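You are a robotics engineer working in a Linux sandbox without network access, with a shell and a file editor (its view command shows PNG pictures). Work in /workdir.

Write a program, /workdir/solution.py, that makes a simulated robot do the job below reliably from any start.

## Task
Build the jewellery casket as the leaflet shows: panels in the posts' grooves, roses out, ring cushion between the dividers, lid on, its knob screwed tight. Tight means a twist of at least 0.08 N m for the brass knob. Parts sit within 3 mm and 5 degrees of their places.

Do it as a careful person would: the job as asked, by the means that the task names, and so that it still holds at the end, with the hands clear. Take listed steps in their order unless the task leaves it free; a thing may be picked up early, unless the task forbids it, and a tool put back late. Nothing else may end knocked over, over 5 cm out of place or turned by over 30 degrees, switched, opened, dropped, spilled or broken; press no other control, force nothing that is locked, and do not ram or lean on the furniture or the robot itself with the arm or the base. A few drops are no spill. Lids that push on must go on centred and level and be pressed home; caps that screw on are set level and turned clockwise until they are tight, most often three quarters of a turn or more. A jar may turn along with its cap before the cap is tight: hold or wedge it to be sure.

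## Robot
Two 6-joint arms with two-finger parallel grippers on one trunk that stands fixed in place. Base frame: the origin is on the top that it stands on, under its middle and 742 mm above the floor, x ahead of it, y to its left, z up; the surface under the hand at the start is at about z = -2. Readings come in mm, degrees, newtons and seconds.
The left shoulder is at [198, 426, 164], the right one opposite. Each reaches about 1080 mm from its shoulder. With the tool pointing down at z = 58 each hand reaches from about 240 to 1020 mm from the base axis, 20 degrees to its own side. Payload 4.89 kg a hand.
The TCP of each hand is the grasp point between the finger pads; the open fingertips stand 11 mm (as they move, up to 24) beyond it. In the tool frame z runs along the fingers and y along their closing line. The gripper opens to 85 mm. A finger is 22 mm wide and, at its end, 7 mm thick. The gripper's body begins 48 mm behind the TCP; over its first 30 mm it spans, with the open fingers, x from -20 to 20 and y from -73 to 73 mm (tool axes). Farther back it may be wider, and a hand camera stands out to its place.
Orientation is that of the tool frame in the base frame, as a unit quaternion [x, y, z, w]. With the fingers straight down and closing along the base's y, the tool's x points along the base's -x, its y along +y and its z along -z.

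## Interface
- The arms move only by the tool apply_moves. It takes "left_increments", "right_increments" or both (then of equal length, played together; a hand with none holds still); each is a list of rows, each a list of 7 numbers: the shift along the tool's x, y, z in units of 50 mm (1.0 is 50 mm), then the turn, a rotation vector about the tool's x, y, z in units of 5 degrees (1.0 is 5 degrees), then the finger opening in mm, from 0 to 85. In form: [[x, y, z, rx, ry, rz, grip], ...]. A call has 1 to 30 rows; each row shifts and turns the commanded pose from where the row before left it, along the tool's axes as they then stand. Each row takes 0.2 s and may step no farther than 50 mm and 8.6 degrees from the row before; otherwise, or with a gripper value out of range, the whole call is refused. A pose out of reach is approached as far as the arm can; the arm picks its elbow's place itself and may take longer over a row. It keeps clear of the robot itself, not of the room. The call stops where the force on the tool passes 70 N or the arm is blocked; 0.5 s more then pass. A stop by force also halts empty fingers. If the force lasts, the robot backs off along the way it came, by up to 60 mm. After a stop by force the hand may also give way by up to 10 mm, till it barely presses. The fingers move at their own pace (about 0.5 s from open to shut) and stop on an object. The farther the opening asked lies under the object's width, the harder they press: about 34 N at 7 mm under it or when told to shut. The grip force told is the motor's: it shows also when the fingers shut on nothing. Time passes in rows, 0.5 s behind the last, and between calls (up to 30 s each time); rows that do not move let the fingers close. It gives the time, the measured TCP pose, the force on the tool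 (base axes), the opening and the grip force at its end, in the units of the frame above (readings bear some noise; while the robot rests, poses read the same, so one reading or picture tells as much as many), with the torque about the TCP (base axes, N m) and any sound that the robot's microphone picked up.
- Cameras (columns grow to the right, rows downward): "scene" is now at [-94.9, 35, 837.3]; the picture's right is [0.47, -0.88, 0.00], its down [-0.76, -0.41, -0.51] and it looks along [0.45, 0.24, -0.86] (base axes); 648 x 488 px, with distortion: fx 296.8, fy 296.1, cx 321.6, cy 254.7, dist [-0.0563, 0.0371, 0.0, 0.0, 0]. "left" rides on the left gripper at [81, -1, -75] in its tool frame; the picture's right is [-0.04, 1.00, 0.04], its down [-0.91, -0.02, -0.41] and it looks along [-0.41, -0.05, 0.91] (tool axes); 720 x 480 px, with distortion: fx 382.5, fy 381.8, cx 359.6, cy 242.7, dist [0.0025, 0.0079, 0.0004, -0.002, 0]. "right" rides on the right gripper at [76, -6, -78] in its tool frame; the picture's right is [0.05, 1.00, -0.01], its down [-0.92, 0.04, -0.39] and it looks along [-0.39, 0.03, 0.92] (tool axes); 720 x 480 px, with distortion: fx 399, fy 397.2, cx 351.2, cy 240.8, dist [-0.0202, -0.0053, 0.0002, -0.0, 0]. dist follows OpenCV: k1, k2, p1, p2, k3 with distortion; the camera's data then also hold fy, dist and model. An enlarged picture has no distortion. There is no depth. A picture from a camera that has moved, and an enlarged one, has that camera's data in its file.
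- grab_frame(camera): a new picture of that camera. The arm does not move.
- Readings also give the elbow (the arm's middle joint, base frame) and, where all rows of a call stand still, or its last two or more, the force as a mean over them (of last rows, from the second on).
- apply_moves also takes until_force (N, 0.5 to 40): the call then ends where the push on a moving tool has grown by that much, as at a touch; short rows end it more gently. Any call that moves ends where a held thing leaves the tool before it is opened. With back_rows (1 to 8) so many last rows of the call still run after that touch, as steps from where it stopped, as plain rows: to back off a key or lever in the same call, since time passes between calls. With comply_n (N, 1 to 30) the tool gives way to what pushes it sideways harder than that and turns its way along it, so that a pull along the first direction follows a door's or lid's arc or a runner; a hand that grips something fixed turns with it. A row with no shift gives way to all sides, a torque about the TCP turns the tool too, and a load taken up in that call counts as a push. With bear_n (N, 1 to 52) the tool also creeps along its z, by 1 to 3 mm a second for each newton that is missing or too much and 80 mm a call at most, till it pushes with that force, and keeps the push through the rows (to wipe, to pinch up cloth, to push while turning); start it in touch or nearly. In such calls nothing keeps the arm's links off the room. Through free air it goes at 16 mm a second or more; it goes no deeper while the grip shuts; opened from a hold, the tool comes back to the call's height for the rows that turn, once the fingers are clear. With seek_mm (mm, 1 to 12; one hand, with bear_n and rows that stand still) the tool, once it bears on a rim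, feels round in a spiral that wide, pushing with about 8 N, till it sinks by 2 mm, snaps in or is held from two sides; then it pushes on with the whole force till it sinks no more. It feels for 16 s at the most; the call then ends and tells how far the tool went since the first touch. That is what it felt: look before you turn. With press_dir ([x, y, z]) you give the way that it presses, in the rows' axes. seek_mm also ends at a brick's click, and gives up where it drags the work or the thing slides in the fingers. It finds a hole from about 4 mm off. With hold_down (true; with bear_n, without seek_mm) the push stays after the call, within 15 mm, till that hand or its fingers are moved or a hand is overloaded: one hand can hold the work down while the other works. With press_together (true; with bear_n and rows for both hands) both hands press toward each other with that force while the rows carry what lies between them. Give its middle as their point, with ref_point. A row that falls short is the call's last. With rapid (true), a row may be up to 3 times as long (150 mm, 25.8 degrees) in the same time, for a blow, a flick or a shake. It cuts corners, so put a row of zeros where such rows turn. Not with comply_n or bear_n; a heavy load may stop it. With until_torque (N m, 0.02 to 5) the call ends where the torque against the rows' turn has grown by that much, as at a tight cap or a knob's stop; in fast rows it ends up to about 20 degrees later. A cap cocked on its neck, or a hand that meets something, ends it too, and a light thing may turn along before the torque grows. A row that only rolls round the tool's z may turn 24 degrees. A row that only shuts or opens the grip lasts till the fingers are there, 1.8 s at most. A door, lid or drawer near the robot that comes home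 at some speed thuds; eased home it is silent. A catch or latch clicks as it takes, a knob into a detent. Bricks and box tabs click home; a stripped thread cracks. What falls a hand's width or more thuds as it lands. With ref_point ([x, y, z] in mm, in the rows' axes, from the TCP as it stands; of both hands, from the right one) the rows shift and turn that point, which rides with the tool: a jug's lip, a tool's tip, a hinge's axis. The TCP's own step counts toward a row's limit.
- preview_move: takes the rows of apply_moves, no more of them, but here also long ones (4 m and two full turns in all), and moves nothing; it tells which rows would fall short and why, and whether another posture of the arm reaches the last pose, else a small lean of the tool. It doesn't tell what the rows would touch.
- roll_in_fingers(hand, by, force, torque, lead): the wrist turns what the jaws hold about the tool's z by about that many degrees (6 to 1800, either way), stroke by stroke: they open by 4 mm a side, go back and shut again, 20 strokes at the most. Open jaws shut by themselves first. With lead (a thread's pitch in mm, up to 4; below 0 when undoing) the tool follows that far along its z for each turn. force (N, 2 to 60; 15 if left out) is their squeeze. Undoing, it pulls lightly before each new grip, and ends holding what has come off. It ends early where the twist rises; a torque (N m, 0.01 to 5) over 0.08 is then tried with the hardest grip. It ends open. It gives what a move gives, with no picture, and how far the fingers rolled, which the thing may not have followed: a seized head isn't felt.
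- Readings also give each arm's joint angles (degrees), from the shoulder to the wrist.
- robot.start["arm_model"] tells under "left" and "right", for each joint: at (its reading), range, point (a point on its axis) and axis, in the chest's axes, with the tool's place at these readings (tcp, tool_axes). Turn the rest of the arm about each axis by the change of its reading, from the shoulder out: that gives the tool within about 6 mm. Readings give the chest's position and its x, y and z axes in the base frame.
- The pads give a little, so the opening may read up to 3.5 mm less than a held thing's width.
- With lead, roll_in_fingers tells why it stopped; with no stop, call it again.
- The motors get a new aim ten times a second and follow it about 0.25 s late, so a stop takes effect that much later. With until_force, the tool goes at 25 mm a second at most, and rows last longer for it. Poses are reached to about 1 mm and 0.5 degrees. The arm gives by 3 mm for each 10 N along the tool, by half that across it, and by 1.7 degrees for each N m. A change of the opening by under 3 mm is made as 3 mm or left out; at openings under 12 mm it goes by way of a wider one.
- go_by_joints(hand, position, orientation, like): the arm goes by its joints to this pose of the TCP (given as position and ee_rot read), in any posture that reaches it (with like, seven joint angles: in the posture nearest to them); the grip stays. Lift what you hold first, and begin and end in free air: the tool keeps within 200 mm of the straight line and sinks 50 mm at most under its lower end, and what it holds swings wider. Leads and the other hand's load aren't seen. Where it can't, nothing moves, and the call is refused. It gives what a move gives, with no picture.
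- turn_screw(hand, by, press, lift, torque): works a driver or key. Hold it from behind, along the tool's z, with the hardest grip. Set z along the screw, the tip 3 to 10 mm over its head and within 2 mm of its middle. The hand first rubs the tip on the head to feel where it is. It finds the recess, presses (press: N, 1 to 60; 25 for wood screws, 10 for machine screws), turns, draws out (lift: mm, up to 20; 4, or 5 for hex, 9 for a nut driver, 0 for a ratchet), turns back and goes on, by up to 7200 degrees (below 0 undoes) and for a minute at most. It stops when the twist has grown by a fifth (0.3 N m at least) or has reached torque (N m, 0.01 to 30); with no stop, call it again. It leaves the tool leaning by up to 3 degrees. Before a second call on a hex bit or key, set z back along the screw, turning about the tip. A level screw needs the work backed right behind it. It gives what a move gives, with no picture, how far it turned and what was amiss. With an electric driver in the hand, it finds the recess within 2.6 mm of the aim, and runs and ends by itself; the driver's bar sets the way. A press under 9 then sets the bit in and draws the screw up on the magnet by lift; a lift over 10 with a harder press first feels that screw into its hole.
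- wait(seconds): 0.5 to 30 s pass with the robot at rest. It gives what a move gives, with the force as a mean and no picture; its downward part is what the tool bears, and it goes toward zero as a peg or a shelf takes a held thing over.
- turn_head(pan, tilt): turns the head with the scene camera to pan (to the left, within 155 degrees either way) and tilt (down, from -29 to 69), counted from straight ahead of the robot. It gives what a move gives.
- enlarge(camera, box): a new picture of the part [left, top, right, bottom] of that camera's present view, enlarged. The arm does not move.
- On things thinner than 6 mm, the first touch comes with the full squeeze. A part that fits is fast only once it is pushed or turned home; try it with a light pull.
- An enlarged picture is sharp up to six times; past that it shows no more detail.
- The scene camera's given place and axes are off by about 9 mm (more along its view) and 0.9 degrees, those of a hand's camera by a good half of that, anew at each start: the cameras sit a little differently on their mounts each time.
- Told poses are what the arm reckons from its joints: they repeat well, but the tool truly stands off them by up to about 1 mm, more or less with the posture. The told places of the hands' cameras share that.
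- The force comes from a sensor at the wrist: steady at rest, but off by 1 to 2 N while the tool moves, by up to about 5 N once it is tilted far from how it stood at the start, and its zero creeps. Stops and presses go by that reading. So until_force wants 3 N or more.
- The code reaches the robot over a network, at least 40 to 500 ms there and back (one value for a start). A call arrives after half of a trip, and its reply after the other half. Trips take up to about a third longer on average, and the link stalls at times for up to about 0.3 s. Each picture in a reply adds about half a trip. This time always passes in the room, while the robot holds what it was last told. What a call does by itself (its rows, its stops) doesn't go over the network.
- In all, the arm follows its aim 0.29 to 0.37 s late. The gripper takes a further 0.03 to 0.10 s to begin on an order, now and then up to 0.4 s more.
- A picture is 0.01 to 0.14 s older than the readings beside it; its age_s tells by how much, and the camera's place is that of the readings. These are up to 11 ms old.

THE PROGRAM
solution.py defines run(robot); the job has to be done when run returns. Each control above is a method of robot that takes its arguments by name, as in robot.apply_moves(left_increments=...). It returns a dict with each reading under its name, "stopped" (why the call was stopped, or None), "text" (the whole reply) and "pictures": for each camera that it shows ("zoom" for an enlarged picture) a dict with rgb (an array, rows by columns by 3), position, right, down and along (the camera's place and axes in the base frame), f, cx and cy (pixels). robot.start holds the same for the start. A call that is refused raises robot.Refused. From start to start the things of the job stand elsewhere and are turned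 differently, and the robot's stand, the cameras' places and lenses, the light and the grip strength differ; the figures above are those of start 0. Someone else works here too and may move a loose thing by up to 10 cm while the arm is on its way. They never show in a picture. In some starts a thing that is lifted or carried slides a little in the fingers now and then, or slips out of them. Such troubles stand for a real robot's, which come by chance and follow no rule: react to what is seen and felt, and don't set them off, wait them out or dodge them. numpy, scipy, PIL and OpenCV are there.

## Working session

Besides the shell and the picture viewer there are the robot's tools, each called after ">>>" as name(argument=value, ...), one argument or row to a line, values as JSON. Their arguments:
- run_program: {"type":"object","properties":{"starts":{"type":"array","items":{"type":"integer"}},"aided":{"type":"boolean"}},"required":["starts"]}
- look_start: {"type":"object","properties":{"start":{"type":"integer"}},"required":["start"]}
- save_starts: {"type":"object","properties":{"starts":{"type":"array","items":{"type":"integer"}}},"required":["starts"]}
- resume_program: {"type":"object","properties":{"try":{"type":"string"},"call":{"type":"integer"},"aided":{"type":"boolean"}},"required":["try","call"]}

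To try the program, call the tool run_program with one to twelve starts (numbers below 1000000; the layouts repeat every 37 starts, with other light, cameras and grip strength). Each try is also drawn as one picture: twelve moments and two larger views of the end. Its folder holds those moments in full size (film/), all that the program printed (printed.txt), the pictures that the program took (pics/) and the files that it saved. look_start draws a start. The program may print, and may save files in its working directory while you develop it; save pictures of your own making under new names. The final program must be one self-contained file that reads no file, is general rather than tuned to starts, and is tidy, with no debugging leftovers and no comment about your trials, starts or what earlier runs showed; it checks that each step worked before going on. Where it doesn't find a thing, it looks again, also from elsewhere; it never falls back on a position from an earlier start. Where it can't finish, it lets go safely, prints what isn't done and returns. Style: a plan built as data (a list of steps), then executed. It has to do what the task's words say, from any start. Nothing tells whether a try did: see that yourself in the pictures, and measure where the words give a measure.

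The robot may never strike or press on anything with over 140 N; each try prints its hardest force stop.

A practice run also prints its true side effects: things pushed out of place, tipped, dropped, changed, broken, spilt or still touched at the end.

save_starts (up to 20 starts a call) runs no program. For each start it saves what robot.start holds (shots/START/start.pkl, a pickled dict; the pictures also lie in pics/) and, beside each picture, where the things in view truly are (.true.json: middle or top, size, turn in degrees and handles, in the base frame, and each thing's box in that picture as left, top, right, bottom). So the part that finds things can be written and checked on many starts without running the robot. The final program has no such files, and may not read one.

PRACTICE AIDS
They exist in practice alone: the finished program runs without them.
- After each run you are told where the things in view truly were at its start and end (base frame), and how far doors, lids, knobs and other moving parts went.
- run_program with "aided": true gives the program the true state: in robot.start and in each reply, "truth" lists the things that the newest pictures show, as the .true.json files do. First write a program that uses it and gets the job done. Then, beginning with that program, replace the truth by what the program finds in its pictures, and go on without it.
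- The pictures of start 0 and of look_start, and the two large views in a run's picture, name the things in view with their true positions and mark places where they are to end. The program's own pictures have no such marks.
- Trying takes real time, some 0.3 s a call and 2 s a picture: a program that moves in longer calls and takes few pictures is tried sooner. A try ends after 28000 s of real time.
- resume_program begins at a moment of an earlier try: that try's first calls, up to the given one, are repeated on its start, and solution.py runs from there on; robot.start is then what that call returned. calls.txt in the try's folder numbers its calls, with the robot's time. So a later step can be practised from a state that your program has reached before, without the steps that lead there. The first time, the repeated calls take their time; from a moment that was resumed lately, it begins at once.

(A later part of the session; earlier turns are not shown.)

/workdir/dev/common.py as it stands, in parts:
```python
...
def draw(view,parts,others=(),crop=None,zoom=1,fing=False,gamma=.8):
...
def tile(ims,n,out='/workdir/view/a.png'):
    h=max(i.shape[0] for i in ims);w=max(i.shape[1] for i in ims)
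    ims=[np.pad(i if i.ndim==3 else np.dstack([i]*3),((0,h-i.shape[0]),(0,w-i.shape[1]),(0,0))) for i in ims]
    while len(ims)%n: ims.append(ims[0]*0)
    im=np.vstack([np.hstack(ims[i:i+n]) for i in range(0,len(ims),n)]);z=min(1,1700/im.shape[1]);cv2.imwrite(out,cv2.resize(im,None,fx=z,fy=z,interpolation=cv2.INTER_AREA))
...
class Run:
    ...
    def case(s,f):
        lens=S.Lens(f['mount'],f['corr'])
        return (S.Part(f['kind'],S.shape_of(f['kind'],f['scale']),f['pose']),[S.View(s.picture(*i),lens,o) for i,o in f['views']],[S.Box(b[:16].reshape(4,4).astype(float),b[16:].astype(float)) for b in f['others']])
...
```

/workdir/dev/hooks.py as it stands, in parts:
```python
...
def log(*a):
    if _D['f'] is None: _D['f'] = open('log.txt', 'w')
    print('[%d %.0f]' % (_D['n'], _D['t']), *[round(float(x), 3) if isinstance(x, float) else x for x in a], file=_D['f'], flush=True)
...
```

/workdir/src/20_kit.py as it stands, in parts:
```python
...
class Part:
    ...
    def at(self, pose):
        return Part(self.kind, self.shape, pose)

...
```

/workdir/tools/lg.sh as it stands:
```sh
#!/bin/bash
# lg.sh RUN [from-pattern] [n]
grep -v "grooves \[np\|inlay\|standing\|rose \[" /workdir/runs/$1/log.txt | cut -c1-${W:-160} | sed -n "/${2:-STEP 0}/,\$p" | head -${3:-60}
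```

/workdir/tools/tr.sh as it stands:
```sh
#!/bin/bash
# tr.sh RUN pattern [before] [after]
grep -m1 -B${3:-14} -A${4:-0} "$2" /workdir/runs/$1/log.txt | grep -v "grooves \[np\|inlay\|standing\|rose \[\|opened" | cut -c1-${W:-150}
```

>>> run_program(
  starts=[10,17,15,12,21,29,30,31,32,33,34,35],
)

```text
start 10: the program ran to its end; ended at 1571 s after 1039 calls; force stops 0; side effects: none; picture: runs/017_start10/film.png
truly, at the start (base frame, mm): corner post middle [393.0, 389.0, 36.0], turned 40.0 degrees; corner post middle [355.0, 356.0, 36.0], turned 31.0 degrees; corner post middle [316.0, 324.0, 36.0], turned 33.0 degrees; corner post middle [253.0, 278.0, 35.0], turned 175.0 degrees; long rose panel middle [616.0, 354.0, 29.0], turned 40.0 degrees; long rose panel middle [653.0, 307.0, 29.0], turned 39.0 degrees; short rose panel middle [529.0, 457.0, 29.0], turned -113.0 degrees; short rose panel middle [499.0, 501.0, 29.0], turned -128.0 degrees; divider middle [587.0, 389.0, 21.0], turned -173.0 degrees; divider middle [558.0, 423.0, 21.0], turned 40.0 degrees; ring cushion middle [192.0, 171.0, 19.0], turned 43.0 degrees; casket lid middle [281.0, 64.0, 25.0], turned 35.0 degrees; brass knob middle [108.0, 157.0, 17.0], turned 98.0 degrees; casket leaflet middle [565.0, 50.0, 128.0], turned -140.0 degrees; casket plinth middle [426.0, 232.0, 16.0], turned -140.0 degrees; blue work board middle [401.0, 262.0, 7.0], turned -140.0 degrees
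truly, at the end (base frame, mm): corner post middle [455.0, 325.0, 41.0], turned -140.0 degrees; corner post middle [335.0, 225.0, 41.0], turned -50.0 degrees; corner post middle [400.0, 147.0, 41.0], turned 39.0 degrees; corner post middle [519.0, 247.0, 41.0], turned 131.0 degrees; long rose panel middle [395.0, 275.0, 46.0], turned -140.0 degrees; long rose panel middle [460.0, 197.0, 46.0], turned 40.0 degrees; short rose panel middle [487.0, 286.0, 46.0], turned 129.0 degrees; short rose panel middle [367.0, 187.0, 46.0], turned -50.0 degrees; divider middle [587.0, 391.0, 21.0], turned -173.0 degrees; divider middle [558.0, 425.0, 21.0], turned 40.0 degrees; ring cushion middle [192.0, 173.0, 19.0], turned 43.0 degrees; casket lid middle [282.0, 66.0, 25.0], turned 35.0 degrees; brass knob middle [108.0, 158.0, 17.0], turned 98.0 degrees; casket plinth middle [427.0, 236.0, 16.0], turned -140.0 degrees; blue work board middle [401.0, 264.0, 7.0], turned -140.0 degrees; casket leaflet middle [565.0, 50.0, 128.0], turned -140.0 degrees
slide the short panels into the grooves, roses out: the short panel was wedged and has to be gripped anew
slide the short panels into the grooves, roses out: the short panel does not sit right
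slide the short panels into the grooves, roses out: the short panel does not sit right
slide the short panels into the grooves, roses out: the short panel does not sit right
slide the short panels into the grooves, roses out: the short panel does not sit right
slide the short panels into the grooves, roses out: no short panel is to be seen
Not done: slide the short panels into the grooves, roses out; stand the dividers in the lining; lay the ring cushion between the dividers; put the lid on; start the knob on its stud; screw the knob tight

start 17: the program ran to its end; ended at 945 s after 757 calls; force stops 0; side effects: none; picture: runs/017_start17/film.png
truly, at the start (base frame, mm): corner post middle [441.0, 457.0, 30.0], turned -133.0 degrees; corner post middle [406.0, 421.0, 30.0], turned -133.0 degrees; corner post middle [372.0, 385.0, 30.0], turned 134.0 degrees; corner post middle [310.0, 330.0, 29.0], turned 92.0 degrees; long rose panel middle [663.0, 448.0, 23.0], turned -133.0 degrees; long rose panel middle [682.0, 401.0, 23.0], turned 34.0 degrees; short rose panel middle [599.0, 510.0, 23.0], turned -168.0 degrees; short rose panel middle [567.0, 540.0, 23.0], turned -133.0 degrees; divider middle [631.0, 479.0, 16.0], turned 46.0 degrees; divider middle [512.0, 583.0, 16.0], turned 41.0 degrees; ring cushion middle [274.0, 246.0, 14.0], turned -27.0 degrees; casket lid middle [368.0, 137.0, 18.0], turned -54.0 degrees; brass knob middle [206.0, 183.0, 12.0], turned 152.0 degrees; casket leaflet middle [630.0, 124.0, 123.0], turned -133.0 degrees; casket plinth middle [490.0, 307.0, 11.0], turned -133.0 degrees; blue work board middle [462.0, 333.0, 1.0], turned -133.0 degrees
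truly, at the end (base frame, mm): corner post middle [474.0, 216.0, 35.0], turned 46.0 degrees; corner post middle [506.0, 397.0, 35.0], turned -134.0 degrees; corner post middle [580.0, 328.0, 35.0], turned 137.0 degrees; corner post middle [400.0, 285.0, 35.0], turned -42.0 degrees; long rose panel middle [454.0, 341.0, 41.0], turned -134.0 degrees; long rose panel middle [609.0, 386.0, 23.0], turned -44.0 degrees; short rose panel middle [599.0, 510.0, 23.0], turned -168.0 degrees; short rose panel middle [567.0, 540.0, 23.0], turned -133.0 degrees; divider middle [631.0, 479.0, 16.0], turned 46.0 degrees; divider middle [512.0, 583.0, 16.0], turned 41.0 degrees; ring cushion middle [274.0, 246.0, 14.0], turned -27.0 degrees; casket lid middle [368.0, 137.0, 18.0], turned -54.0 degrees; brass knob middle [206.0, 183.0, 12.0], turned 152.0 degrees; casket plinth middle [490.0, 307.0, 11.0], turned -133.0 degrees; blue work board middle [462.0, 333.0, 1.0], turned -133.0 degrees; casket leaflet middle [630.0, 124.0, 123.0], turned -133.0 degrees
slide the long panels into the grooves, roses out: the long panel was wedged and has to be gripped anew
slide the long panels into the grooves, roses out: no long panel is to be seen
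slide the long panels into the grooves, roses out: no long panel is to be seen
slide the long panels into the grooves, roses out: no long panel is to be seen
slide the long panels into the grooves, roses out: no long panel is to be seen
slide the long panels into the grooves, roses out: the long panel does not find its seat
Not done: slide the long panels into the grooves, roses out; slide the short panels into the grooves, roses out; stand the dividers in the lining; lay the ring cushion between the dividers; put the lid on; start the knob on its stud; screw the knob tight

start 15: the program ran to its end; ended at 1396 s after 843 calls; force stops 0; side effects: none; picture: runs/017_start15/film.png
truly, at the start (base frame, mm): corner post middle [405.0, 394.0, 37.0], turned 131.0 degrees; corner post middle [356.0, 383.0, 36.0], turned 145.0 degrees; corner post middle [305.0, 314.0, 36.0], turned -144.0 degrees; corner post middle [298.0, 252.0, 36.0], turned -89.0 degrees; long rose panel middle [611.0, 389.0, 30.0], turned 42.0 degrees; long rose panel middle [660.0, 336.0, 30.0], turned 42.0 degrees; short rose panel middle [508.0, 502.0, 30.0], turned -138.0 degrees; short rose panel middle [571.0, 443.0, 30.0], turned -108.0 degrees; divider middle [599.0, 402.0, 23.0], turned -138.0 degrees; divider middle [523.0, 467.0, 23.0], turned 30.0 degrees; ring cushion middle [218.0, 206.0, 21.0], turned 146.0 degrees; casket lid middle [292.0, 66.0, 27.0], turned 43.0 degrees; brass knob middle [154.0, 133.0, 19.0], turned 145.0 degrees; casket leaflet middle [606.0, 74.0, 130.0], turned -137.0 degrees; casket plinth middle [444.0, 238.0, 18.0], turned -138.0 degrees; blue work board middle [418.0, 267.0, 8.0], turned -138.0 degrees
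truly, at the end (base frame, mm): corner post middle [421.0, 149.0, 42.0], turned 43.0 degrees; corner post middle [352.0, 224.0, 42.0], turned -47.0 degrees; short rose panel middle [386.0, 186.0, 48.0], turned -48.0 degrees; casket lid middle [445.0, 240.0, 78.0], turned 41.0 degrees; brass knob middle [445.0, 240.0, 93.0], turned 56.0 degrees; casket plinth middle [444.0, 239.0, 18.0], turned -138.0 degrees; blue work board middle [418.0, 267.0, 8.0], turned -138.0 degrees; casket leaflet middle [606.0, 74.0, 130.0], turned -137.0 degrees
The casket is built.

start 12: the program ran to its end; ended at 1483 s after 903 calls; force stops 0; side effects: none; picture: runs/017_start12/film.png
truly, at the start (base frame, mm): corner post middle [408.0, 397.0, 27.0], turned 175.0 degrees; corner post middle [345.0, 337.0, 28.0], turned -135.0 degrees; corner post middle [335.0, 293.0, 27.0], turned -143.0 degrees; corner post middle [277.0, 269.0, 28.0], turned -135.0 degrees; long rose panel middle [612.0, 351.0, 21.0], turned 54.0 degrees; long rose panel middle [636.0, 320.0, 21.0], turned 46.0 degrees; short rose panel middle [557.0, 389.0, 21.0], turned 9.0 degrees; short rose panel middle [493.0, 468.0, 21.0], turned -136.0 degrees; divider middle [533.0, 417.0, 14.0], turned 10.0 degrees; divider middle [464.0, 501.0, 14.0], turned -122.0 degrees; ring cushion middle [188.0, 175.0, 12.0], turned -175.0 degrees; casket lid middle [300.0, 65.0, 18.0], turned 42.0 degrees; brass knob middle [170.0, 103.0, 10.0], turned -114.0 degrees; casket leaflet middle [617.0, 88.0, 123.0], turned -135.0 degrees; casket plinth middle [423.0, 224.0, 10.0], turned -135.0 degrees; blue work board middle [397.0, 251.0, 0.0], turned -135.0 degrees
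truly, at the end (base frame, mm): corner post middle [407.0, 136.0, 33.0], turned 45.0 degrees; corner post middle [337.0, 206.0, 33.0], turned -44.0 degrees; short rose panel middle [372.0, 171.0, 38.0], turned -45.0 degrees; casket lid middle [425.0, 224.0, 67.0], turned 43.0 degrees; brass knob middle [424.0, 224.0, 81.0], turned -67.0 degrees; casket plinth middle [424.0, 224.0, 10.0], turned -135.0 degrees; blue work board middle [397.0, 251.0, 0.0], turned -135.0 degrees; casket leaflet middle [617.0, 88.0, 123.0], turned -135.0 degrees
find the work board: the pictures of the lid do not agree
The casket is built.

start 21: the program ran to its end; ended at 1660 s after 1173 calls; force stops 0; side effects: none; picture: runs/017_start21/film.png
truly, at the start (base frame, mm): corner post middle [286.0, 351.0, 33.0], turned -134.0 degrees; corner post middle [237.0, 337.0, 32.0], turned -13.0 degrees; corner post middle [208.0, 244.0, 32.0], turned -83.0 degrees; long rose panel middle [555.0, 363.0, 26.0], turned 37.0 degrees; long rose panel middle [570.0, 320.0, 26.0], turned 40.0 degrees; short rose panel middle [442.0, 465.0, 26.0], turned 46.0 degrees; short rose panel middle [490.0, 393.0, 26.0], turned 51.0 degrees; divider middle [448.0, 442.0, 19.0], turned -133.0 degrees; divider middle [411.0, 494.0, 19.0], turned -134.0 degrees; ring cushion middle [147.0, 179.0, 17.0], turned 116.0 degrees; casket lid middle [232.0, 79.0, 23.0], turned 129.0 degrees; brass knob middle [100.0, 92.0, 15.0], turned -55.0 degrees; casket leaflet middle [463.0, -6.0, 127.0], turned -131.0 degrees; casket plinth middle [366.0, 240.0, 14.0], turned -134.0 degrees; earring box middle [515.0, 883.0, 3.0], turned 174.0 degrees; blue work board middle [339.0, 265.0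, 5.0], turned -134.0 degrees
truly, at the end (base frame, mm): corner post middle [454.0, 260.0, 37.0], turned 137.0 degrees; corner post middle [385.0, 327.0, 37.0], turned -134.0 degrees; corner post middle [351.0, 153.0, 38.0], turned 46.0 degrees; corner post middle [281.0, 220.0, 38.0], turned -43.0 degrees; long rose panel middle [403.0, 207.0, 43.0], turned 46.0 degrees; long rose panel middle [333.0, 273.0, 43.0], turned -134.0 degrees; short rose panel middle [419.0, 294.0, 43.0], turned 136.0 degrees; short rose panel middle [317.0, 186.0, 43.0], turned -44.0 degrees; divider middle [382.0, 255.0, 36.0], turned 136.0 degrees; divider middle [353.0, 225.0, 36.0], turned 136.0 degrees; ring cushion middle [368.0, 240.0, 39.0], turned 46.0 degrees; casket lid middle [293.0, 134.0, 54.0], turned 169.0 degrees; brass knob middle [100.0, 92.0, 15.0], turned -55.0 degrees; casket plinth middle [367.0, 240.0, 14.0], turned -134.0 degrees; blue work board middle [339.0, 265.0, 5.0], turned -134.0 degrees; casket leaflet middle [463.0, -6.0, 127.0], turned -131.0 degrees
truly, parts that move: pink mailer right inner wall turns from 90 (shut) to 0 (open) degrees: 0 at the start, 0 to 0 on the way, 0 at the end
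stand the dividers in the lining: the divider jams on its way down
put the lid on: the arm stopped: stopped in row 19 (left hand): the held thing left the tool; the commanded pose is now the measured one
put the lid on: no lid is to be seen
put the lid on: no lid is to be seen
stand the posts in the plinth: no post is to be seen
stand the posts in the plinth: no post is to be seen
stand the posts in the plinth: no post is to be seen
stand the posts in the plinth: no post is to be seen
stand the posts in the plinth: no post is to be seen
stand the posts in the plinth: no post is to be seen
Not done: stand the posts in the plinth; slide the long panels into the grooves, roses out; slide the short panels into the grooves, roses out; stand the dividers in the lining; lay the ring cushion between the dividers; put the lid on; start the knob on its stud; screw the knob tight

start 29: the program ran to its end; ended at 1184 s after 1004 calls; force stops 0; side effects: none; picture: runs/017_start29/film.png
truly, at the start (base frame, mm): corner post middle [363.0, 461.0, 31.0], turned 60.0 degrees; corner post middle [309.0, 390.0, 32.0], turned 50.0 degrees; corner post middle [277.0, 352.0, 32.0], turned -130.0 degrees; corner post middle [246.0, 314.0, 32.0], turned -130.0 degrees; long rose panel middle [545.0, 443.0, 25.0], turned 47.0 degrees; long rose panel middle [583.0, 393.0, 25.0], turned 51.0 degrees; short rose panel middle [417.0, 560.0, 25.0], turned -135.0 degrees; short rose panel middle [511.0, 469.0, 25.0], turned 56.0 degrees; divider middle [492.0, 490.0, 17.0], turned -130.0 degrees; divider middle [459.0, 518.0, 17.0], turned -157.0 degrees; ring cushion middle [192.0, 179.0, 15.0], turned -39.0 degrees; casket lid middle [272.0, 115.0, 21.0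], turned 49.0 degrees; brass knob middle [139.0, 124.0, 14.0], turned -7.0 degrees; casket leaflet middle [513.0, 33.0, 125.0], turned -130.0 degrees; earring box middle [518.0, 959.0, 1.0], turned 179.0 degrees; casket plinth middle [399.0, 283.0, 13.0], turned -130.0 degrees
truly, at the end (base frame, mm): corner post middle [487.0, 311.0, 36.0], turned 140.0 degrees; corner post middle [390.0, 194.0, 36.0], turned 51.0 degrees; corner post middle [410.0, 374.0, 36.0], turned -129.0 degrees; corner post middle [314.0, 257.0, 36.0], turned -39.0 degrees; short rose panel middle [449.0, 343.0, 42.0], turned 141.0 degrees; short rose panel middle [352.0, 225.0, 42.0], turned -40.0 degrees; casket lid middle [400.0, 285.0, 71.0], turned 51.0 degrees; brass knob middle [157.0, 184.0, 13.0], turned -19.0 degrees; casket plinth middle [400.0, 284.0, 13.0], turned -129.0 degrees; blue work board middle [370.0, 307.0, 3.0], turned -130.0 degrees; casket leaflet middle [513.0, 33.0, 125.0], turned -130.0 degrees
start the knob on its stud: the fingers did not close on the knob
start the knob on its stud: no knob is to be seen
start the knob on its stud: no knob is to be seen
start the knob on its stud: no knob is to be seen
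start the knob on its stud: no knob is to be seen
start the knob on its stud: no knob is to be seen
Not done: start the knob on its stud; screw the knob tight

start 30: the program ran to its end; ended at 1379 s after 924 calls; force stops 0; side effects: none; picture: runs/017_start30/film.png
truly, at the start (base frame, mm): corner post middle [439.0, 461.0, 31.0], turned 57.0 degrees; corner post middle [350.0, 412.0, 32.0], turned 130.0 degrees; corner post middle [316.0, 373.0, 32.0], turned -131.0 degrees; corner post middle [283.0, 334.0, 32.0], turned -50.0 degrees; long rose panel middle [596.0, 457.0, 25.0], turned 53.0 degrees; long rose panel middle [635.0, 436.0, 25.0], turned 44.0 degrees; short rose panel middle [528.0, 512.0, 25.0], turned 13.0 degrees; short rose panel middle [482.0, 542.0, 25.0], turned -157.0 degrees; divider middle [463.0, 578.0, 17.0], turned 49.0 degrees; divider middle [576.0, 481.0, 17.0], turned 49.0 degrees; ring cushion middle [237.0, 228.0, 15.0], turned 126.0 degrees; casket lid middle [315.0, 109.0, 21.0], turned 49.0 degrees; brass knob middle [200.0, 146.0, 13.0], turned -137.0 degrees; casket leaflet middle [606.0, 134.0, 124.0], turned -133.0 degrees; blue work board middle [411.0, 325.0, 2.0], turned -131.0 degrees; casket plinth middle [441.0, 299.0, 12.0], turned -131.0 degrees
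truly, at the end (base frame, mm): corner post middle [429.0, 205.0, 37.0], turned 49.0 degrees; corner post middle [454.0, 393.0, 37.0], turned -131.0 degrees; corner post middle [351.0, 273.0, 37.0], turned -40.0 degrees; long rose panel middle [403.0, 333.0, 42.0], turned -130.0 degrees; short rose panel middle [390.0, 240.0, 42.0], turned -41.0 degrees; casket lid middle [443.0, 299.0, 73.0], turned 47.0 degrees; brass knob middle [443.0, 299.0, 88.0], turned -154.0 degrees; casket plinth middle [442.0, 299.0, 12.0], turned -131.0 degrees; blue work board middle [411.0, 325.0, 2.0], turned -131.0 degrees; casket leaflet middle [606.0, 134.0, 124.0], turned -133.0 degrees
stand the posts in the plinth: the post was wedged and has to be gripped anew
The casket is built.

start 31: the program ran to its end; ended at 1403 s after 1221 calls; force stops 0; side effects: none; picture: runs/017_start31/film.png
truly, at the start (base frame, mm): corner post middle [376.0, 470.0, 30.0], turned 43.0 degrees; corner post middle [329.0, 405.0, 31.0], turned -51.0 degrees; corner post middle [295.0, 367.0, 31.0], turned 147.0 degrees; long rose panel middle [597.0, 421.0, 24.0], turned 47.0 degrees; long rose panel middle [623.0, 410.0, 24.0], turned 48.0 degrees; short rose panel middle [522.0, 500.0, 24.0], turned 47.0 degrees; short rose panel middle [556.0, 470.0, 24.0], turned -164.0 degrees; divider middle [455.0, 561.0, 16.0], turned 48.0 degrees; divider middle [479.0, 526.0, 16.0], turned 60.0 degrees; ring cushion middle [208.0, 208.0, 14.0], turned 30.0 degrees; casket lid middle [294.0, 100.0, 20.0], turned 50.0 degrees; brass knob middle [137.0, 160.0, 12.0], turned 177.0 degrees; casket leaflet middle [573.0, 92.0, 123.0], turned -132.0 degrees; blue work board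 middle [389.0, 318.0, 1.0], turned -132.0 degrees; casket plinth middle [418.0, 292.0, 11.0], turned -132.0 degrees; yellow shorts middle [162.0, -137.0, 24.0], its own corners (two of the hem, then the upper outer ends) [[121.0, -170.0, -8.0], [212.0, -245.0, -8.0], [295.0, -173.0, -6.0], [202.0, -54.0, -6.0]], the middle of its top edge [232.0, -177.0, -8.0], 18% lying open
truly, at the end (base frame, mm): corner post middle [326.0, 268.0, 36.0], turned -42.0 degrees; corner post middle [431.0, 385.0, 36.0], turned -132.0 degrees; corner post middle [508.0, 318.0, 36.0], turned 138.0 degrees; long rose panel middle [456.0, 260.0, 41.0], turned 48.0 degrees; long rose panel middle [378.0, 327.0, 41.0], turned -132.0 degrees; short rose panel middle [365.0, 234.0, 41.0], turned -41.0 degrees; short rose panel middle [469.0, 351.0, 41.0], turned 139.0 degrees; divider middle [402.0, 277.0, 34.0], turned -41.0 degrees; divider middle [432.0, 308.0, 34.0], turned -42.0 degrees; ring cushion middle [417.0, 293.0, 38.0], turned 48.0 degrees; casket lid middle [354.0, 156.0, 48.0], turned 51.0 degrees; brass knob middle [137.0, 160.0, 12.0], turned 177.0 degrees; casket plinth middle [417.0, 293.0, 11.0], turned -132.0 degrees; blue work board middle [387.0, 319.0, 1.0], turned -132.0 degrees; casket leaflet middle [573.0, 92.0, 123.0], turned -132.0 degrees
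slide the short panels into the grooves, roses out: the arm stopped: stopped in row 8 (left hand): the held thing left the tool; the commanded pose is now the measured one
stand the dividers in the lining: the arm stopped: stopped in row 5 (left hand): the held thing left the tool; the commanded pose is now the measured one
stand the dividers in the lining: the divider was wedged and has to be gripped anew
put the lid on: the arm stopped: stopped in row 11 (left hand): the held thing left the tool; the commanded pose is now the measured one
stand the posts in the plinth: no post is to be seen
stand the posts in the plinth: no post is to be seen
stand the posts in the plinth: no post is to be seen
stand the posts in the plinth: no post is to be seen
stand the posts in the plinth: no post is to be seen
stand the posts in the plinth: no post is to be seen
Not done: stand the posts in the plinth; slide the long panels into the grooves, roses out; slide the short panels into the grooves, roses out; stand the dividers in the lining; lay the ring cushion between the dividers; put the lid on; start the knob on its stud; screw the knob tight

start 32: the program ran to its end; ended at 215 s after 159 calls; force stops 0; side effects: none; picture: runs/017_start32/film.png
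truly, at the start (base frame, mm): corner post middle [340.0, 442.0, 33.0], turned 48.0 degrees; corner post middle [306.0, 404.0, 33.0], turned 147.0 degrees; corner post middle [272.0, 367.0, 33.0], turned -123.0 degrees; corner post middle [197.0, 288.0, 32.0], turned -163.0 degrees; long rose panel middle [564.0, 438.0, 26.0], turned 48.0 degrees; long rose panel middle [598.0, 408.0, 26.0], turned 48.0 degrees; short rose panel middle [498.0, 498.0, 26.0], turned -101.0 degrees; short rose panel middle [544.0, 456.0, 26.0], turned 41.0 degrees; divider middle [411.0, 569.0, 19.0], turned 46.0 degrees; divider middle [463.0, 512.0, 19.0], turned 80.0 degrees; ring cushion middle [190.0, 214.0, 17.0], turned -142.0 degrees; casket lid middle [282.0, 90.0, 23.0], turned -138.0 degrees; brass knob middle [133.0, 141.0, 15.0], turned 0.0 degrees; casket leaflet middle [566.0, 130.0, 126.0], turned -134.0 degrees; casket plinth middle [393.0, 291.0, 14.0], turned -132.0 degrees; blue work board middle [365.0, 317.0, 4.0], turned -132.0 degrees
truly, at the end (base frame, mm): corner post middle [340.0, 442.0, 33.0], turned 48.0 degrees; corner post middle [306.0, 404.0, 33.0], turned 147.0 degrees; corner post middle [272.0, 367.0, 33.0], turned -125.0 degrees; corner post middle [197.0, 288.0, 32.0], turned -163.0 degrees; long rose panel middle [565.0, 438.0, 26.0], turned 48.0 degrees; long rose panel middle [598.0, 408.0, 26.0], turned 48.0 degrees; short rose panel middle [499.0, 498.0, 26.0], turned -101.0 degrees; short rose panel middle [544.0, 456.0, 26.0], turned 41.0 degrees; divider middle [412.0, 568.0, 19.0], turned 46.0 degrees; divider middle [463.0, 512.0, 19.0], turned 80.0 degrees; ring cushion middle [191.0, 213.0, 17.0], turned -142.0 degrees; casket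 lid middle [283.0, 90.0, 23.0], turned -138.0 degrees; brass knob middle [134.0, 141.0, 15.0], turned 0.0 degrees; casket plinth middle [394.0, 291.0, 14.0], turned -132.0 degrees; blue work board middle [365.0, 317.0, 4.0], turned -132.0 degrees; casket leaflet middle [566.0, 130.0, 126.0], turned -134.0 degrees
stand the posts in the plinth: the hand fell short of its aim
find the parts: the hand fell short of its aim
find the parts: the hand fell short of its aim
find the parts: the hand fell short of its aim
find the parts: the hand fell short of its aim
find the parts: the hand fell short of its aim
find the parts: the hand fell short of its aim
letting go: the hand fell short of its aim
Not done: find the parts; stand the posts in the plinth; slide the long panels into the grooves, roses out; slide the short panels into the grooves, roses out; stand the dividers in the lining; lay the ring cushion between the dividers; put the lid on; start the knob on its stud; screw the knob tight

start 33: the program ran to its end; ended at 1367 s after 839 calls; force stops 0; side effects: none; picture: runs/017_start33/film.png
truly, at the start (base frame, mm): corner post middle [457.0, 540.0, 31.0], turned -67.0 degrees; corner post middle [380.0, 441.0, 32.0], turned 46.0 degrees; corner post middle [345.0, 404.0, 32.0], turned -134.0 degrees; corner post middle [310.0, 368.0, 32.0], turned 50.0 degrees; long rose panel middle [640.0, 466.0, 25.0], turned 46.0 degrees; long rose panel middle [655.0, 443.0, 25.0], turned 39.0 degrees; short rose panel middle [576.0, 528.0, 25.0], turned 46.0 degrees; short rose panel middle [608.0, 497.0, 25.0], turned 75.0 degrees; divider middle [511.0, 590.0, 17.0], turned 46.0 degrees; divider middle [540.0, 553.0, 17.0], turned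 81.0 degrees; ring cushion middle [252.0, 260.0, 15.0], turned 68.0 degrees; casket lid middle [326.0, 150.0, 21.0], turned 47.0 degrees; brass knob middle [197.0, 179.0, 14.0], turned 42.0 degrees; casket leaflet middle [620.0, 152.0, 125.0], turned -134.0 degrees; casket plinth middle [464.0, 324.0, 13.0], turned -134.0 degrees; yellow shorts middle [194.0, -95.0, 25.0], its own corners (two of the hem, then the upper outer ends) [[151.0, -126.0, -7.0], [239.0, -204.0, -7.0], [325.0, -136.0, -5.0], [236.0, -13.0, -5.0]], the middle of its top edge [262.0, -137.0, -7.0], 18% lying open
truly, at the end (base frame, mm): corner post middle [375.0, 304.0, 37.0], turned -44.0 degrees; corner post middle [448.0, 233.0, 37.0], turned 46.0 degrees; short rose panel middle [412.0, 268.0, 43.0], turned -44.0 degrees; casket lid middle [465.0, 325.0, 72.0], turned 45.0 degrees; brass knob middle [465.0, 325.0, 87.0], turned -158.0 degrees; casket plinth middle [465.0, 325.0, 13.0], turned -134.0 degrees; blue work board middle [436.0, 351.0, 3.0], turned -134.0 degrees; casket leaflet middle [620.0, 152.0, 125.0], turned -134.0 degrees
The casket is built.

start 34: the program ran to its end; ended at 1394 s after 839 calls; force stops 0; side effects: none; picture: runs/017_start34/film.png
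truly, at the start (base frame, mm): corner post middle [432.0, 443.0, 39.0], turned -48.0 degrees; corner post middle [371.0, 399.0, 39.0], turned 134.0 degrees; corner post middle [325.0, 336.0, 40.0], turned -140.0 degrees; corner post middle [260.0, 311.0, 39.0], turned 42.0 degrees; long rose panel middle [630.0, 366.0, 33.0], turned -140.0 degrees; long rose panel middle [646.0, 349.0, 33.0], turned 44.0 degrees; short rose panel middle [531.0, 484.0, 33.0], turned -146.0 degrees; short rose panel middle [489.0, 516.0, 33.0], turned -124.0 degrees; divider middle [572.0, 436.0, 25.0], turned 40.0 degrees; divider middle [601.0, 401.0, 25.0], turned -140.0 degrees; ring cushion middle [214.0, 197.0, 23.0], turned -165.0 degrees; casket lid middle [293.0, 75.0, 29.0], turned 29.0 degrees; brass knob middle [149.0, 126.0, 21.0], turned -128.0 degrees; casket leaflet middle [539.0, 9.0, 132.0], turned -141.0 degrees; casket plinth middle [437.0, 242.0, 20.0], turned -140.0 degrees; blue work board middle [412.0, 272.0, 10.0], turned -140.0 degrees
truly, at the end (base frame, mm): corner post middle [344.0, 231.0, 45.0], turned -49.0 degrees; corner post middle [410.0, 152.0, 45.0], turned 39.0 degrees; short rose panel middle [377.0, 191.0, 51.0], turned -51.0 degrees; casket lid middle [438.0, 243.0, 81.0], turned 39.0 degrees; brass knob middle [438.0, 243.0, 96.0], turned 2.0 degrees; casket plinth middle [438.0, 242.0, 20.0], turned -140.0 degrees; blue work board middle [412.0, 272.0, 10.0], turned -140.0 degrees; casket leaflet middle [539.0, 9.0, 132.0], turned -141.0 degrees
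The casket is built.

start 35: the program ran to its end; ended at 335 s after 214 calls; force stops 0; side effects: none; picture: runs/017_start35/film.png
truly, at the start (base frame, mm): corner post middle [488.0, 420.0, 37.0], turned -146.0 degrees; corner post middle [373.0, 371.0, 38.0], turned -60.0 degrees; corner post middle [334.0, 338.0, 38.0], turned -140.0 degrees; corner post middle [294.0, 305.0, 38.0], turned 139.0 degrees; long rose panel middle [638.0, 367.0, 31.0], turned 40.0 degrees; long rose panel middle [667.0, 332.0, 31.0], turned 39.0 degrees; short rose panel middle [551.0, 472.0, 31.0], turned -140.0 degrees; short rose panel middle [618.0, 385.0, 31.0], turned 45.0 degrees; divider middle [511.0, 504.0, 24.0], turned -171.0 degrees; divider middle [562.0, 445.0, 24.0], turned -139.0 degrees; ring cushion middle [218.0, 216.0, 22.0], turned 114.0 degrees; casket lid middle [294.0, 67.0, 28.0], turned -40.0 degrees; brass knob middle [130.0, 165.0, 20.0], turned 2.0 degrees; casket leaflet middle [594.0, 63.0, 131.0], turned -140.0 degrees; casket plinth middle [445.0, 244.0, 19.0], turned -140.0 degrees; blue work board middle [419.0, 275.0, 9.0], turned -140.0 degrees
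truly, at the end (base frame, mm): corner post middle [473.0, 334.0, 43.0], turned -140.0 degrees; corner post middle [373.0, 371.0, 38.0], turned -60.0 degrees; corner post middle [334.0, 338.0, 38.0], turned -140.0 degrees; corner post middle [294.0, 305.0, 38.0], turned 138.0 degrees; long rose panel middle [638.0, 367.0, 31.0], turned 40.0 degrees; long rose panel middle [667.0, 332.0, 31.0], turned 39.0 degrees; short rose panel middle [551.0, 472.0, 31.0], turned -140.0 degrees; short rose panel middle [618.0, 385.0, 31.0], turned 45.0 degrees; divider middle [511.0, 504.0, 24.0], turned -171.0 degrees; divider middle [562.0, 445.0, 24.0], turned -139.0 degrees; ring cushion middle [218.0, 216.0, 22.0], turned 114.0 degrees; casket lid middle [294.0, 67.0, 28.0], turned -40.0 degrees; brass knob middle [130.0, 165.0, 20.0], turned 2.0 degrees; casket plinth middle [445.0, 244.0, 19.0], turned -140.0 degrees; blue work board middle [420.0, 275.0, 9.0], turned -140.0 degrees; casket leaflet middle [594.0, 63.0, 131.0], turned -140.0 degrees
stand the posts in the plinth: the hand fell short of its aim
find the parts: the hand fell short of its aim
find the parts: the hand fell short of its aim
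find the parts: the hand fell short of its aim
find the parts: the hand fell short of its aim
find the parts: the hand fell short of its aim
find the parts: the hand fell short of its aim
letting go: the hand fell short of its aim
Not done: find the parts; stand the posts in the plinth; slide the long panels into the grooves, roses out; slide the short panels into the grooves, roses out; stand the dividers in the lining; lay the ring cushion between the dividers; put the lid on; start the knob on its stud; screw the knob tight
```

```bash
cd /workdir && tools/tr.sh 017_start32 "fell short" 10 8; echo; tools/tr.sh 017_start35 "fell short" 8 4; cat tools/calls.py
```

```text
[135 164] rocked -17.2 [-4.7 -0.1  4.4]
[136 167] rocked -17.8 [-5.  -0.2  4. ]
[137 171] rocked -18.8 [-7.1  3.1  7.4]
[138 174] rocked -19.7 [-6.2  2.6  7.8]
[139 178] rocked -20.8 [-3.7  3.4  6.9]
[140 182] rocked -22.2 [-6.2  3.7 10.1]
[141 185] rocked -23.8 [-7.6  3.4 10.7]
[142 189] rocked -25.3 [-6.9  3.7 10.2]
[143 192] rocked -27.1 [-5.4  4.  10.4]
[145 197] TROUBLE the hand fell short of its aim
[145 197] ==== PLAN 3 find the parts
[147 202] TROUBLE the hand fell short of its aim
[147 202] ==== PLAN 3 find the parts
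[149 204] TROUBLE the hand fell short of its aim
[149 204] ==== PLAN 3 find the parts
[151 206] TROUBLE the hand fell short of its aim
[151 206] ==== PLAN 3 find the parts
[153 207] TROUBLE the hand fell short of its aim

[192 287] rocked -13.3 [-0.8  1.9  0.2]
[193 290] rocked -14.4 [-0.3  2.   0.2]
[194 294] rocked -15.5 [ 0.1  2.1 -0.3]
[195 298] rocked -15.9 [-2.3  0.4  5.6]
[196 302] rocked -16.4 [-3.2  0.4  6.7]
[197 306] rocked -16.8 [-3.3  1.4  6.8]
[198 309] rocked -17.3 [-3.6  0.5  6.7]
[200 314] TROUBLE the hand fell short of its aim
[200 314] ==== PLAN 3 find the parts
[202 319] TROUBLE the hand fell short of its aim
[202 319] ==== PLAN 3 find the parts
[204 321] TROUBLE the hand fell short of its aim
"""calls.py RUN from to: brief list of calls"""
import sys;sys.path.insert(0,'/workdir/dev')
from common import *
R=Run(sys.argv[1])
for n in range(int(sys.argv[2]),int(sys.argv[3])+1):
    _,name,kw,r=R.rec[n]
    if isinstance(r,str): print(n,name,'REFUSED',r);continue
    if 'left_position' in r and name not in('grab_frame','enlarge','preview_move'):
        print(n,name[:5],len(kw.get('left_increments',[])),'t%.0f'%r['time'],r['left_position'],np.round(r['left_joint angles']).astype(int),r['left_ft_force'],r['left_gripper_width'],(r['stopped'] or '')[:60])
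    if len(sys.argv)>4: print('   ',r.get('text','')[:int(sys.argv[4])])
```

```bash
cd /workdir && tools/tr.sh 017_start10 "not sit right" 14 3; grep "INSPECT\|TROUBLE" runs/017_start10/log.txt | cut -c1-120; echo; tools/tr.sh 017_start17 "wedged" 14 32
```

```text
[548 852] feel 16.4 of 19.8 True 3.0 [ 0.3 -0.2  0.1] [-0.01  0.02 -0.03] [-0.44 -0.07 -0.24  0.11]
[548 852] gauge -0.089
[551 853] measure short panel 0.92 0.92 [ 0.07  0.14 -0.    0.01 -0.    0.  ] (484.5 282.2 82.7 yaw -50.1 tilt 0.4)
[551 853] hold [-0.5   0.49  0.63 -0.02  0.13 -0.  ] loose 0.91 [ 0.48  0.46 -1.9  -0.21  0.95 -0.03]
[555 862] settle 4 1.07 [ 0.44  0.25 -0.33  0.26  0.02  0.27]
[556 868] feel 10.9 of 11.0 False 2.5 [ 0.4  0.2 -0.1] [0.07 0.02 0.  ] [ 0.32  0.54 -0.2  -0.26]
[556 868] PECK [0. 0.] [0. 0.] False [45.4   1.02 -7.89] [-45.71   0.6   -3.21]
[557 871] feel 8.7 of 8.4 False 3.0 [-0.1  0.1  0.3] [ 0.   -0.04 -0.01] [ 0.15 -0.23  0.19 -0.25]
[558 875] feel 30.3 of 30.6 False 3.0 [0.2 0.  0.5] [ 0.02  0.01 -0.02] [ 0.35 -0.46  0.02  0.21]
[559 878] feel 4.6 of 8.3 True 5.0 [0.1 0.  0.6] [-0.02 -0.01 -0.02] [ 0.29 -0.24  0.08  0.36]
[559 878] home? left -0.33 4.0
[569 890] measure short panel 0.79 0.68 [-0.56 -2.32 -0.42 -1.95 -0.13 -0.44] (485.3 284.5 22.0 yaw -50.4 tilt 1.9)
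[569 890] INSPECT short panel [-2.83 -1.09 -0.42 -1.94 -0.13 -0.31]
[569 890] TROUBLE the short panel does not sit right
[569 890] ==== PLAN 3 find the parts
[614 941] ==== STEP 11 survey
[614 941] recheck lid True 0.90 [ 0.01 -0.04 -0.1  -0.13  0.01  0.  ]
[157 228] INSPECT post [-0.44  0.07 -0.11  0.14  0.08 -0.69]
[212 312] INSPECT post [ 1.17  0.34  0.18 -0.02  0.01  0.05]
[270 409] INSPECT post [-0.01 -0.01  0.03 -0.    0.02 -0.13]
[321 488] INSPECT post [-1.11  0.73 -0.36  0.18 -0.2   0.54]
[377 582] INSPECT long panel [-0.05 -1.37 -0.13  0.3   0.15 -0.37]
[429 679] INSPECT long panel [-0.35  0.8  -0.2  -0.05 -0.19 -0.66]
[463 734] TROUBLE the short panel was wedged and has to be gripped anew
[569 890] INSPECT short panel [-2.83 -1.09 -0.42 -1.94 -0.13 -0.31]
[569 890] TROUBLE the short panel does not sit right
[624 954] INSPECT short panel [-3.04  0.99  0.02  0.52 -0.18 -0.3 ]
[638 977] INSPECT short panel [-2.63  1.6  -1.09  0.95 -0.34 -0.4 ]
[694 1068] INSPECT short panel [-2.82  1.39 -0.43  0.07 -0.04 -0.46]
[694 1068] TROUBLE the short panel does not sit right
[749 1132] INSPECT short panel [-3.02  2.01 -0.46  0.92 -0.34 -0.53]
[763 1155] INSPECT short panel [-3.03  2.51 -0.43  1.02 -0.26 -0.51]
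[816 1238] INSPECT short panel [-2.1   1.37 -0.42 -0.13 -0.25 -0.76]
[867 1328] INSPECT short panel [ 2.44 -2.33 -0.3   0.02 -0.   -0.49]
[867 1328] TROUBLE the short panel does not sit right
[922 1398] INSPECT short panel [ 2.23 -2.72 -0.43  0.15  0.2  -0.49]
[936 1420] INSPECT short panel [ 2.14 -2.91 -0.72 -0.13  0.38 -0.57]
[992 1511] INSPECT short panel [ 3.02 -2.87 -0.66 -0.52  0.14 -0.15]
[992 1511] TROUBLE the short panel does not sit right
[1037 1562] TROUBLE no short panel is to be seen

[399 496] measure long panel 0.75 0.75 [-0.04 -0.69 -0.   -0.25 -0.   -0.1 ] (682.0 401.1 -1.2 yaw -145.7 tilt 0.1)
[401 499] settle 1 0.58 [ 0.27 -0.3   0.04  0.   -0.1  -0.16]
[402 502] feel 32.5 of 32.0 False 4.0 [-0.1  0.3  0.1] [ 0.06  0.02 -0.02] [ 0.49 -0.63 -0.02 -0.16]
[403 504] gripped 4.1 [-0.5  1.1  0.8] [ 0.44 -0.55  0.34 -0.14 -0.02 -0.16]
[404 505] feel -0.1 of -16.0 True 5.0 [-0.4  0.6  0.3] [0.08 0.03 0.02] [ 0.04  0.08 -0.08 -0.  ]
[405 509] rocked -14.2 [-2.6  1.2 -2.3]
[406 512] rocked -12.7 [-0.9 -0.2 -2.8]
[407 516] rocked -11.0 [-1.6  0.5 -2.5]
[408 520] rocked -9.3 [-0.8  1.3 -3.3]
[409 523] rocked -7.8 [-1.9  0.8 -2.9]
[410 526] rocked -6.1 [ 0.4  0.1 -3.6]
[411 530] rocked -4.7 [-0.4  0.  -3.6]
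[412 534] rocked -2.7 [-3.6 -0.4 -3.3]
[413 537] rocked -1.1 [-1.2  1.4 -3.1]
[413 537] TROUBLE the long panel was wedged and has to be gripped anew
[415 540] feel -0.3 of -72.0 True 6.0 [ 0.3  0.  -1.8] [ 0.01  0.18 -0.32] [ 0.1  -0.29 -0.07 -0.  ]
[417 544] ==== PLAN 3 find the parts
[462 583] ==== STEP 8 survey
[462 583] recheck lid True 0.90 [ 0.19 -0.22 -0.32 -0.21 -0.11  0.08]
[462 583] recheck cushion True 0.65 [-0.19 -0.32 -0.78  0.25  1.33 -0.19]
[462 583] recheck long panel True 0.24 [ 2.46 -1.9   3.39 -2.33 -2.34  3.78]
[462 583] recheck short panel True 0.69 [ 0.1   0.21 -0.87  0.29 -0.29 -0.01]
[462 583] recheck divider True 0.71 [-0.2  -0.22  0.12  0.16  0.13  0.05]
[462 583] recheck divider True 0.60 [-0.34 -0.07 -1.39  0.89  0.64 -0.1 ]
[462 583] recheck knob True 0.69 [ 0.67 -0.17 -0.57 -0.53 -0.87  0.04]
[462 583] recheck post False 0.65 [-0.38  2.5   0.06 -0.1   0.66 -1.24]
[462 583] recheck post False 0.66 [-0.28 -0.03 -0.45  0.58 -0.11  0.62]
[462 583] recheck post False 0.65 [ 0.52  0.44 -0.03  0.25 -0.96  1.8 ]
[462 583] recheck post False 0.58 [ 0.26 -0.59  0.51 -0.99 -0.25  0.04]
[462 583] recheck long panel False 0.80 [ 0.53  6.34 -0.32  7.45 -0.03  0.04]
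```

```bash
cd /workdir && tools/lg.sh 017_start32 "MOVE" 16; python tools/calls.py 017_start32 128 147; echo; grep -B8 -m1 -A8 rocked runs/017_start35/log.txt | cut -c1-150;  grep -B8 -m1 -A12 rocked runs/017_start30/log.txt | cut -c1-150
```

```text
[108 106] MOVE post (272.4 366.9 2.6 yaw -123.4 tilt 0.1) pitch 0 cost 0.7 (408.6 383.2 6.9 yaw -132.1 tilt 0.0) True
[116 124] measure plinth 0.87 0.73 [0.06 0.35 0.02 0.   0.   0.11] (394.1 290.9 1.7 yaw -132.0 tilt 0.0)
[116 124] fitting 0.0 0.0 0.0 [0. 0. 0. 0. 0. 0. 0. 0.]
[124 133] measure post 0.90 0.88 [-0.49 -0.35  0.16  0.04  0.09  0.57] (272.4 367.5 1.9 yaw -122.8 tilt 0.1)
[124 133] measure post 0.93 0.93 [-0.11 -0.07  0.   -0.01  0.04  0.26] (272.4 367.6 1.9 yaw -122.5 tilt 0.1)
[126 136] settle 1 0.41 [ 0.24 -0.15 -0.05 -0.12 -0.18 -0.17]
[127 140] feel 32.4 of 32.1 False 4.0 [-0.1  0.   0.2] [ 0.01 -0.01 -0.02] [-0.06 -0.07 -0.18 -0.17]
[128 141] gripped 17.6 [-0.7  0.6  0.9] [-0.01  0.01  0.35 -0.12 -0.18 -0.01]
[129 142] feel -0.1 of -16.0 True 5.0 [-0.4  0.   0.4] [ 0.02 -0.02  0.05] [ 0.09 -0.03  0.    0.  ]
[130 146] rocked -15.5 [-4.   0.   1.9]
[131 150] rocked -15.5 [-4.3  0.1  1.4]
[132 153] rocked -15.7 [-3.5 -0.3  0.6]
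[133 157] rocked -15.9 [-2.3  0.7  0.7]
[134 160] rocked -16.4 [-4.1 -0.3  1.5]
[135 164] rocked -17.2 [-4.7 -0.1  4.4]
[136 167] rocked -17.8 [-5.  -0.2  4. ]
128 apply 3 t141 [272.3, 367.5, 63.4] [-24 -40   0 158 118  90  34] [-0.7, 0.6, 0.9] 17.6 
129 apply 11 t142 [272.3, 367.5, 63.5] [-24 -40   0 158 118  90  34] [-0.4, 0.0, 0.4] 17.6 stopped in row 3 (left hand): the force on the tool changed 
130 apply 14 t146 [273.8, 367.9, 63.9] [-24 -37   0 157 117  90  33] [-4.0, 0.0, 1.9] 17.6 
131 apply 14 t150 [273.8, 368.0, 63.9] [-24 -37   0 157 117  90  34] [-4.3, 0.1, 1.4] 17.6 
132 apply 14 t153 [273.9, 368.2, 63.7] [-24 -37   0 157 117  90  33] [-3.5, -0.3, 0.6] 17.6 
133 apply 14 t157 [273.8, 368.2, 63.5] [-24 -38   0 157 118  90  33] [-2.3, 0.7, 0.7] 17.6 
134 apply 14 t160 [273.8, 368.4, 63.0] [-24 -37   0 157 117  90  33] [-4.1, -0.3, 1.5] 17.6 
135 apply 14 t164 [273.9, 368.5, 62.2] [-24 -37   0 157 118  90  33] [-4.7, -0.1, 4.4] 17.6 
136 apply 14 t167 [274.3, 368.6, 61.6] [-24 -36   0 157 118  90  33] [-5.0, -0.2, 4.0] 17.6 
137 apply 14 t171 [274.7, 368.6, 60.6] [-24 -36   0 157 118  90  34] [-7.1, 3.1, 7.4] 18.1 
138 apply 14 t174 [275.1, 368.9, 59.7] [-24 -35   0 157 118  90  34] [-6.2, 2.6, 7.8] 18.1 
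139 apply 14 t178 [275.2, 368.8, 58.6] [-23 -35   0 157 119  90  34] [-3.7, 3.4, 6.9] 18.1 
140 apply 14 t182 [275.7, 369.1, 57.2] [-24 -34   0 157 119  90  34] [-6.2, 3.7, 10.1] 18.1 
141 apply 14 t185 [276.1, 368.9, 55.6] [-23 -33   0 157 120  90  34] [-7.6, 3.4, 10.7] 18.1 
142 apply 14 t189 [276.2, 369.0, 54.1] [-24 -33   0 157 120  90  34] [-6.9, 3.7, 10.2] 18.1 
143 apply 14 t192 [276.2, 369.3, 52.3] [-24 -32   0 157 120  90  34] [-5.4, 4.0, 10.4] 18.1 
144 apply 3 t195 [276.1, 369.4, 52.3] [-24 -32   0 157 120  90  33] [0.1, 0.2, 0.1] 27.2 
145 apply 8 t197 [279.7, 369.2, 94.5] [-23 -38   0 151 109  90  34] [0.1, 0.4, 0.8] 27.2 
147 apply 19 t202 [327.7, 54.7, 180.4] [ 36  11   0 100  85  89  -7] [0.3, -0.1, 1.4] 0.0 

[171 234] measure plinth 0.85 0.75 [-0.08  0.06 -0.03  0.   -0.    0.09] (444.4 244.1 6.4 yaw -140.5 tilt 0.0)
[171 234] fitting 0.0 0.0 0.0 [0. 0. 0. 0. 0. 0. 0. 0.]
[179 246] measure post 0.84 0.81 [ 0.19  0.25  0.32 -0.05 -0.09  0.29] (294.0 305.5 6.8 yaw 138.7 tilt 0.1)
[179 246] measure post 0.92 0.92 [ 0.07 -0.29  0.   -0.04 -0.01  0.15] (294.1 305.8 6.8 yaw 138.9 tilt 0.1)
[181 250] settle 1 0.63 [-0.09 -0.43 -0.39 -0.12 -0.01  0.2 ]
[182 254] feel 32.6 of 32.4 False 4.0 [-0.7  0.7  0.3] [ 0.14 -0.   -0.03] [-0.01 -0.5   0.1  -0.31]
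[183 255] gripped 18.0 [-1.4  1.8  0.6] [-0.17 -0.22  0.21  0.15  0.24 -0.31]
[184 257] feel -2.2 of -16.0 True 5.0 [-2.2  0.8  2.6] [ 0.09 -0.    0.01] [-0.11  0.08  0.2   0.  ]
[185 261] rocked -13.0 [-1.9  2.5 -0.2]
[186 264] rocked -12.1 [-1.2  2.1  0.1]
[187 268] rocked -11.7 [-1.2  1.4 -0.2]
[188 272] rocked -11.7 [-2.5  2.3  0.2]
[189 276] rocked -11.6 [-1.7  1.8 -0.1]
[190 279] rocked -12.0 [-1.1  2.4 -0.2]
[191 283] rocked -12.4 [-1.2  1.6  0.2]
[192 287] rocked -13.3 [-0.8  1.9  0.2]
[193 290] rocked -14.4 [-0.3  2.   0.2]
[180 196] measure plinth 0.80 0.60 [-0.05  0.16 -0.03 -0.   -0.01  0.27] (440.6 299.2 -0.3 yaw -130.6 tilt 0.0)
[180 196] fitting -0.0 -0.0 0.0 [-0. -0. -0. -0. -0. -0. -0. -0.]
[188 204] measure post 0.95 0.94 [-0.38  0.04  0.17 -0.04  0.01  0.08] (349.7 411.9 -0.1 yaw 129.9 tilt 0.0)
[188 204] measure post 0.95 0.95 [-0.04 -0.06  0.01 -0.03  0.06 -0.2 ] (349.8 411.9 -0.1 yaw 129.7 tilt 0.1)
[190 208] settle 1 0.55 [ 0.07 -0.38  0.35 -0.03 -0.04 -0.03]
[191 211] feel 30.7 of 31.7 False 4.0 [0.6 0.3 0. ] [-0.03  0.1  -0.  ] [-0.3  -0.56 -0.04 -0.03]
[192 213] gripped 17.6 [-0.7  2.   0.1] [-0.34 -0.2  -1.05 -0.24 -0.12 -0.03]
[193 214] feel -2.5 of -16.0 True 5.0 [-0.3  0.7  0.3] [ 0.01  0.13 -0.07] [-0.15  0.19  0.08 -0.11]
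[194 218] rocked -10.7 [-1.1  1.5 -0.8]
[195 222] rocked -7.5 [-0.1  2.3 -0.5]
[196 225] rocked -4.5 [ 0.2 -0.5 -0.3]
[197 229] rocked -1.7 [0.4 0.2 0. ]
[197 229] TROUBLE the post was wedged and has to be gripped anew
[199 233] feel -35.4 of -35.0 False 6.0 [ 0.   0.4 -1.1] [ 0.04  0.05 -0.  ] [0.21 0.05 0.   0.  ]
[205 237] measure post 0.88 0.88 [-0.07 -0.3   0.04  0.01 -0.17  0.15] (499.7 438.5 24.4 yaw 109.3 tilt 0.1)
[205 237] hold [ 0.03 -0.26  1.01 -0.17  0.13 -0.15] loose 0.90 [ 0.54 -0.2   0.48 -0.16 -0.13 -0.21]
[206 240] feel 18.9 of 18.4 False 4.0 [ 0.6  0.  -0.3] [-0.04  0.1  -0.  ] [0.13 0.43 0.15 0.34]
[207 243] feel 6.4 of 13.5 True 5.0 [-0.5  0.1  0.1] [ 0.02 -0.03 -0.01] [-0.42  0.12  0.15 -0.13]
[208 244] opened 26.9 [-0.2  0.  -0.3]
[209 247] ==== PLAN 3 find the parts
[254 283] ==== STEP 4 survey
```

```bash
cd /workdir/dev && cat > t1.py <<'E'
from common import *
ims=[]
for r,n in (('017_start32',128),('017_start35',185),('017_start30',0)):
    R=Run(r)
    n=[int(l[1:].split()[0]) for l in open(R.dir+'/log.txt') if 'rocked' in l][0]
    f=[f for f in R.fits if f['n']<n and f['tag']=='pick.measure'][-2]
    part,views,others=R.case(f);ims+=[draw(v,[part.at(f['out'])],others) for v in views];print(f['n'],f['tag'],f['kind'],round(f['score'],2))
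tile(ims,2)
E
python t1.py
```

```text
124 pick.measure post 0.9
179 pick.measure post 0.84
188 pick.measure post 0.95
```

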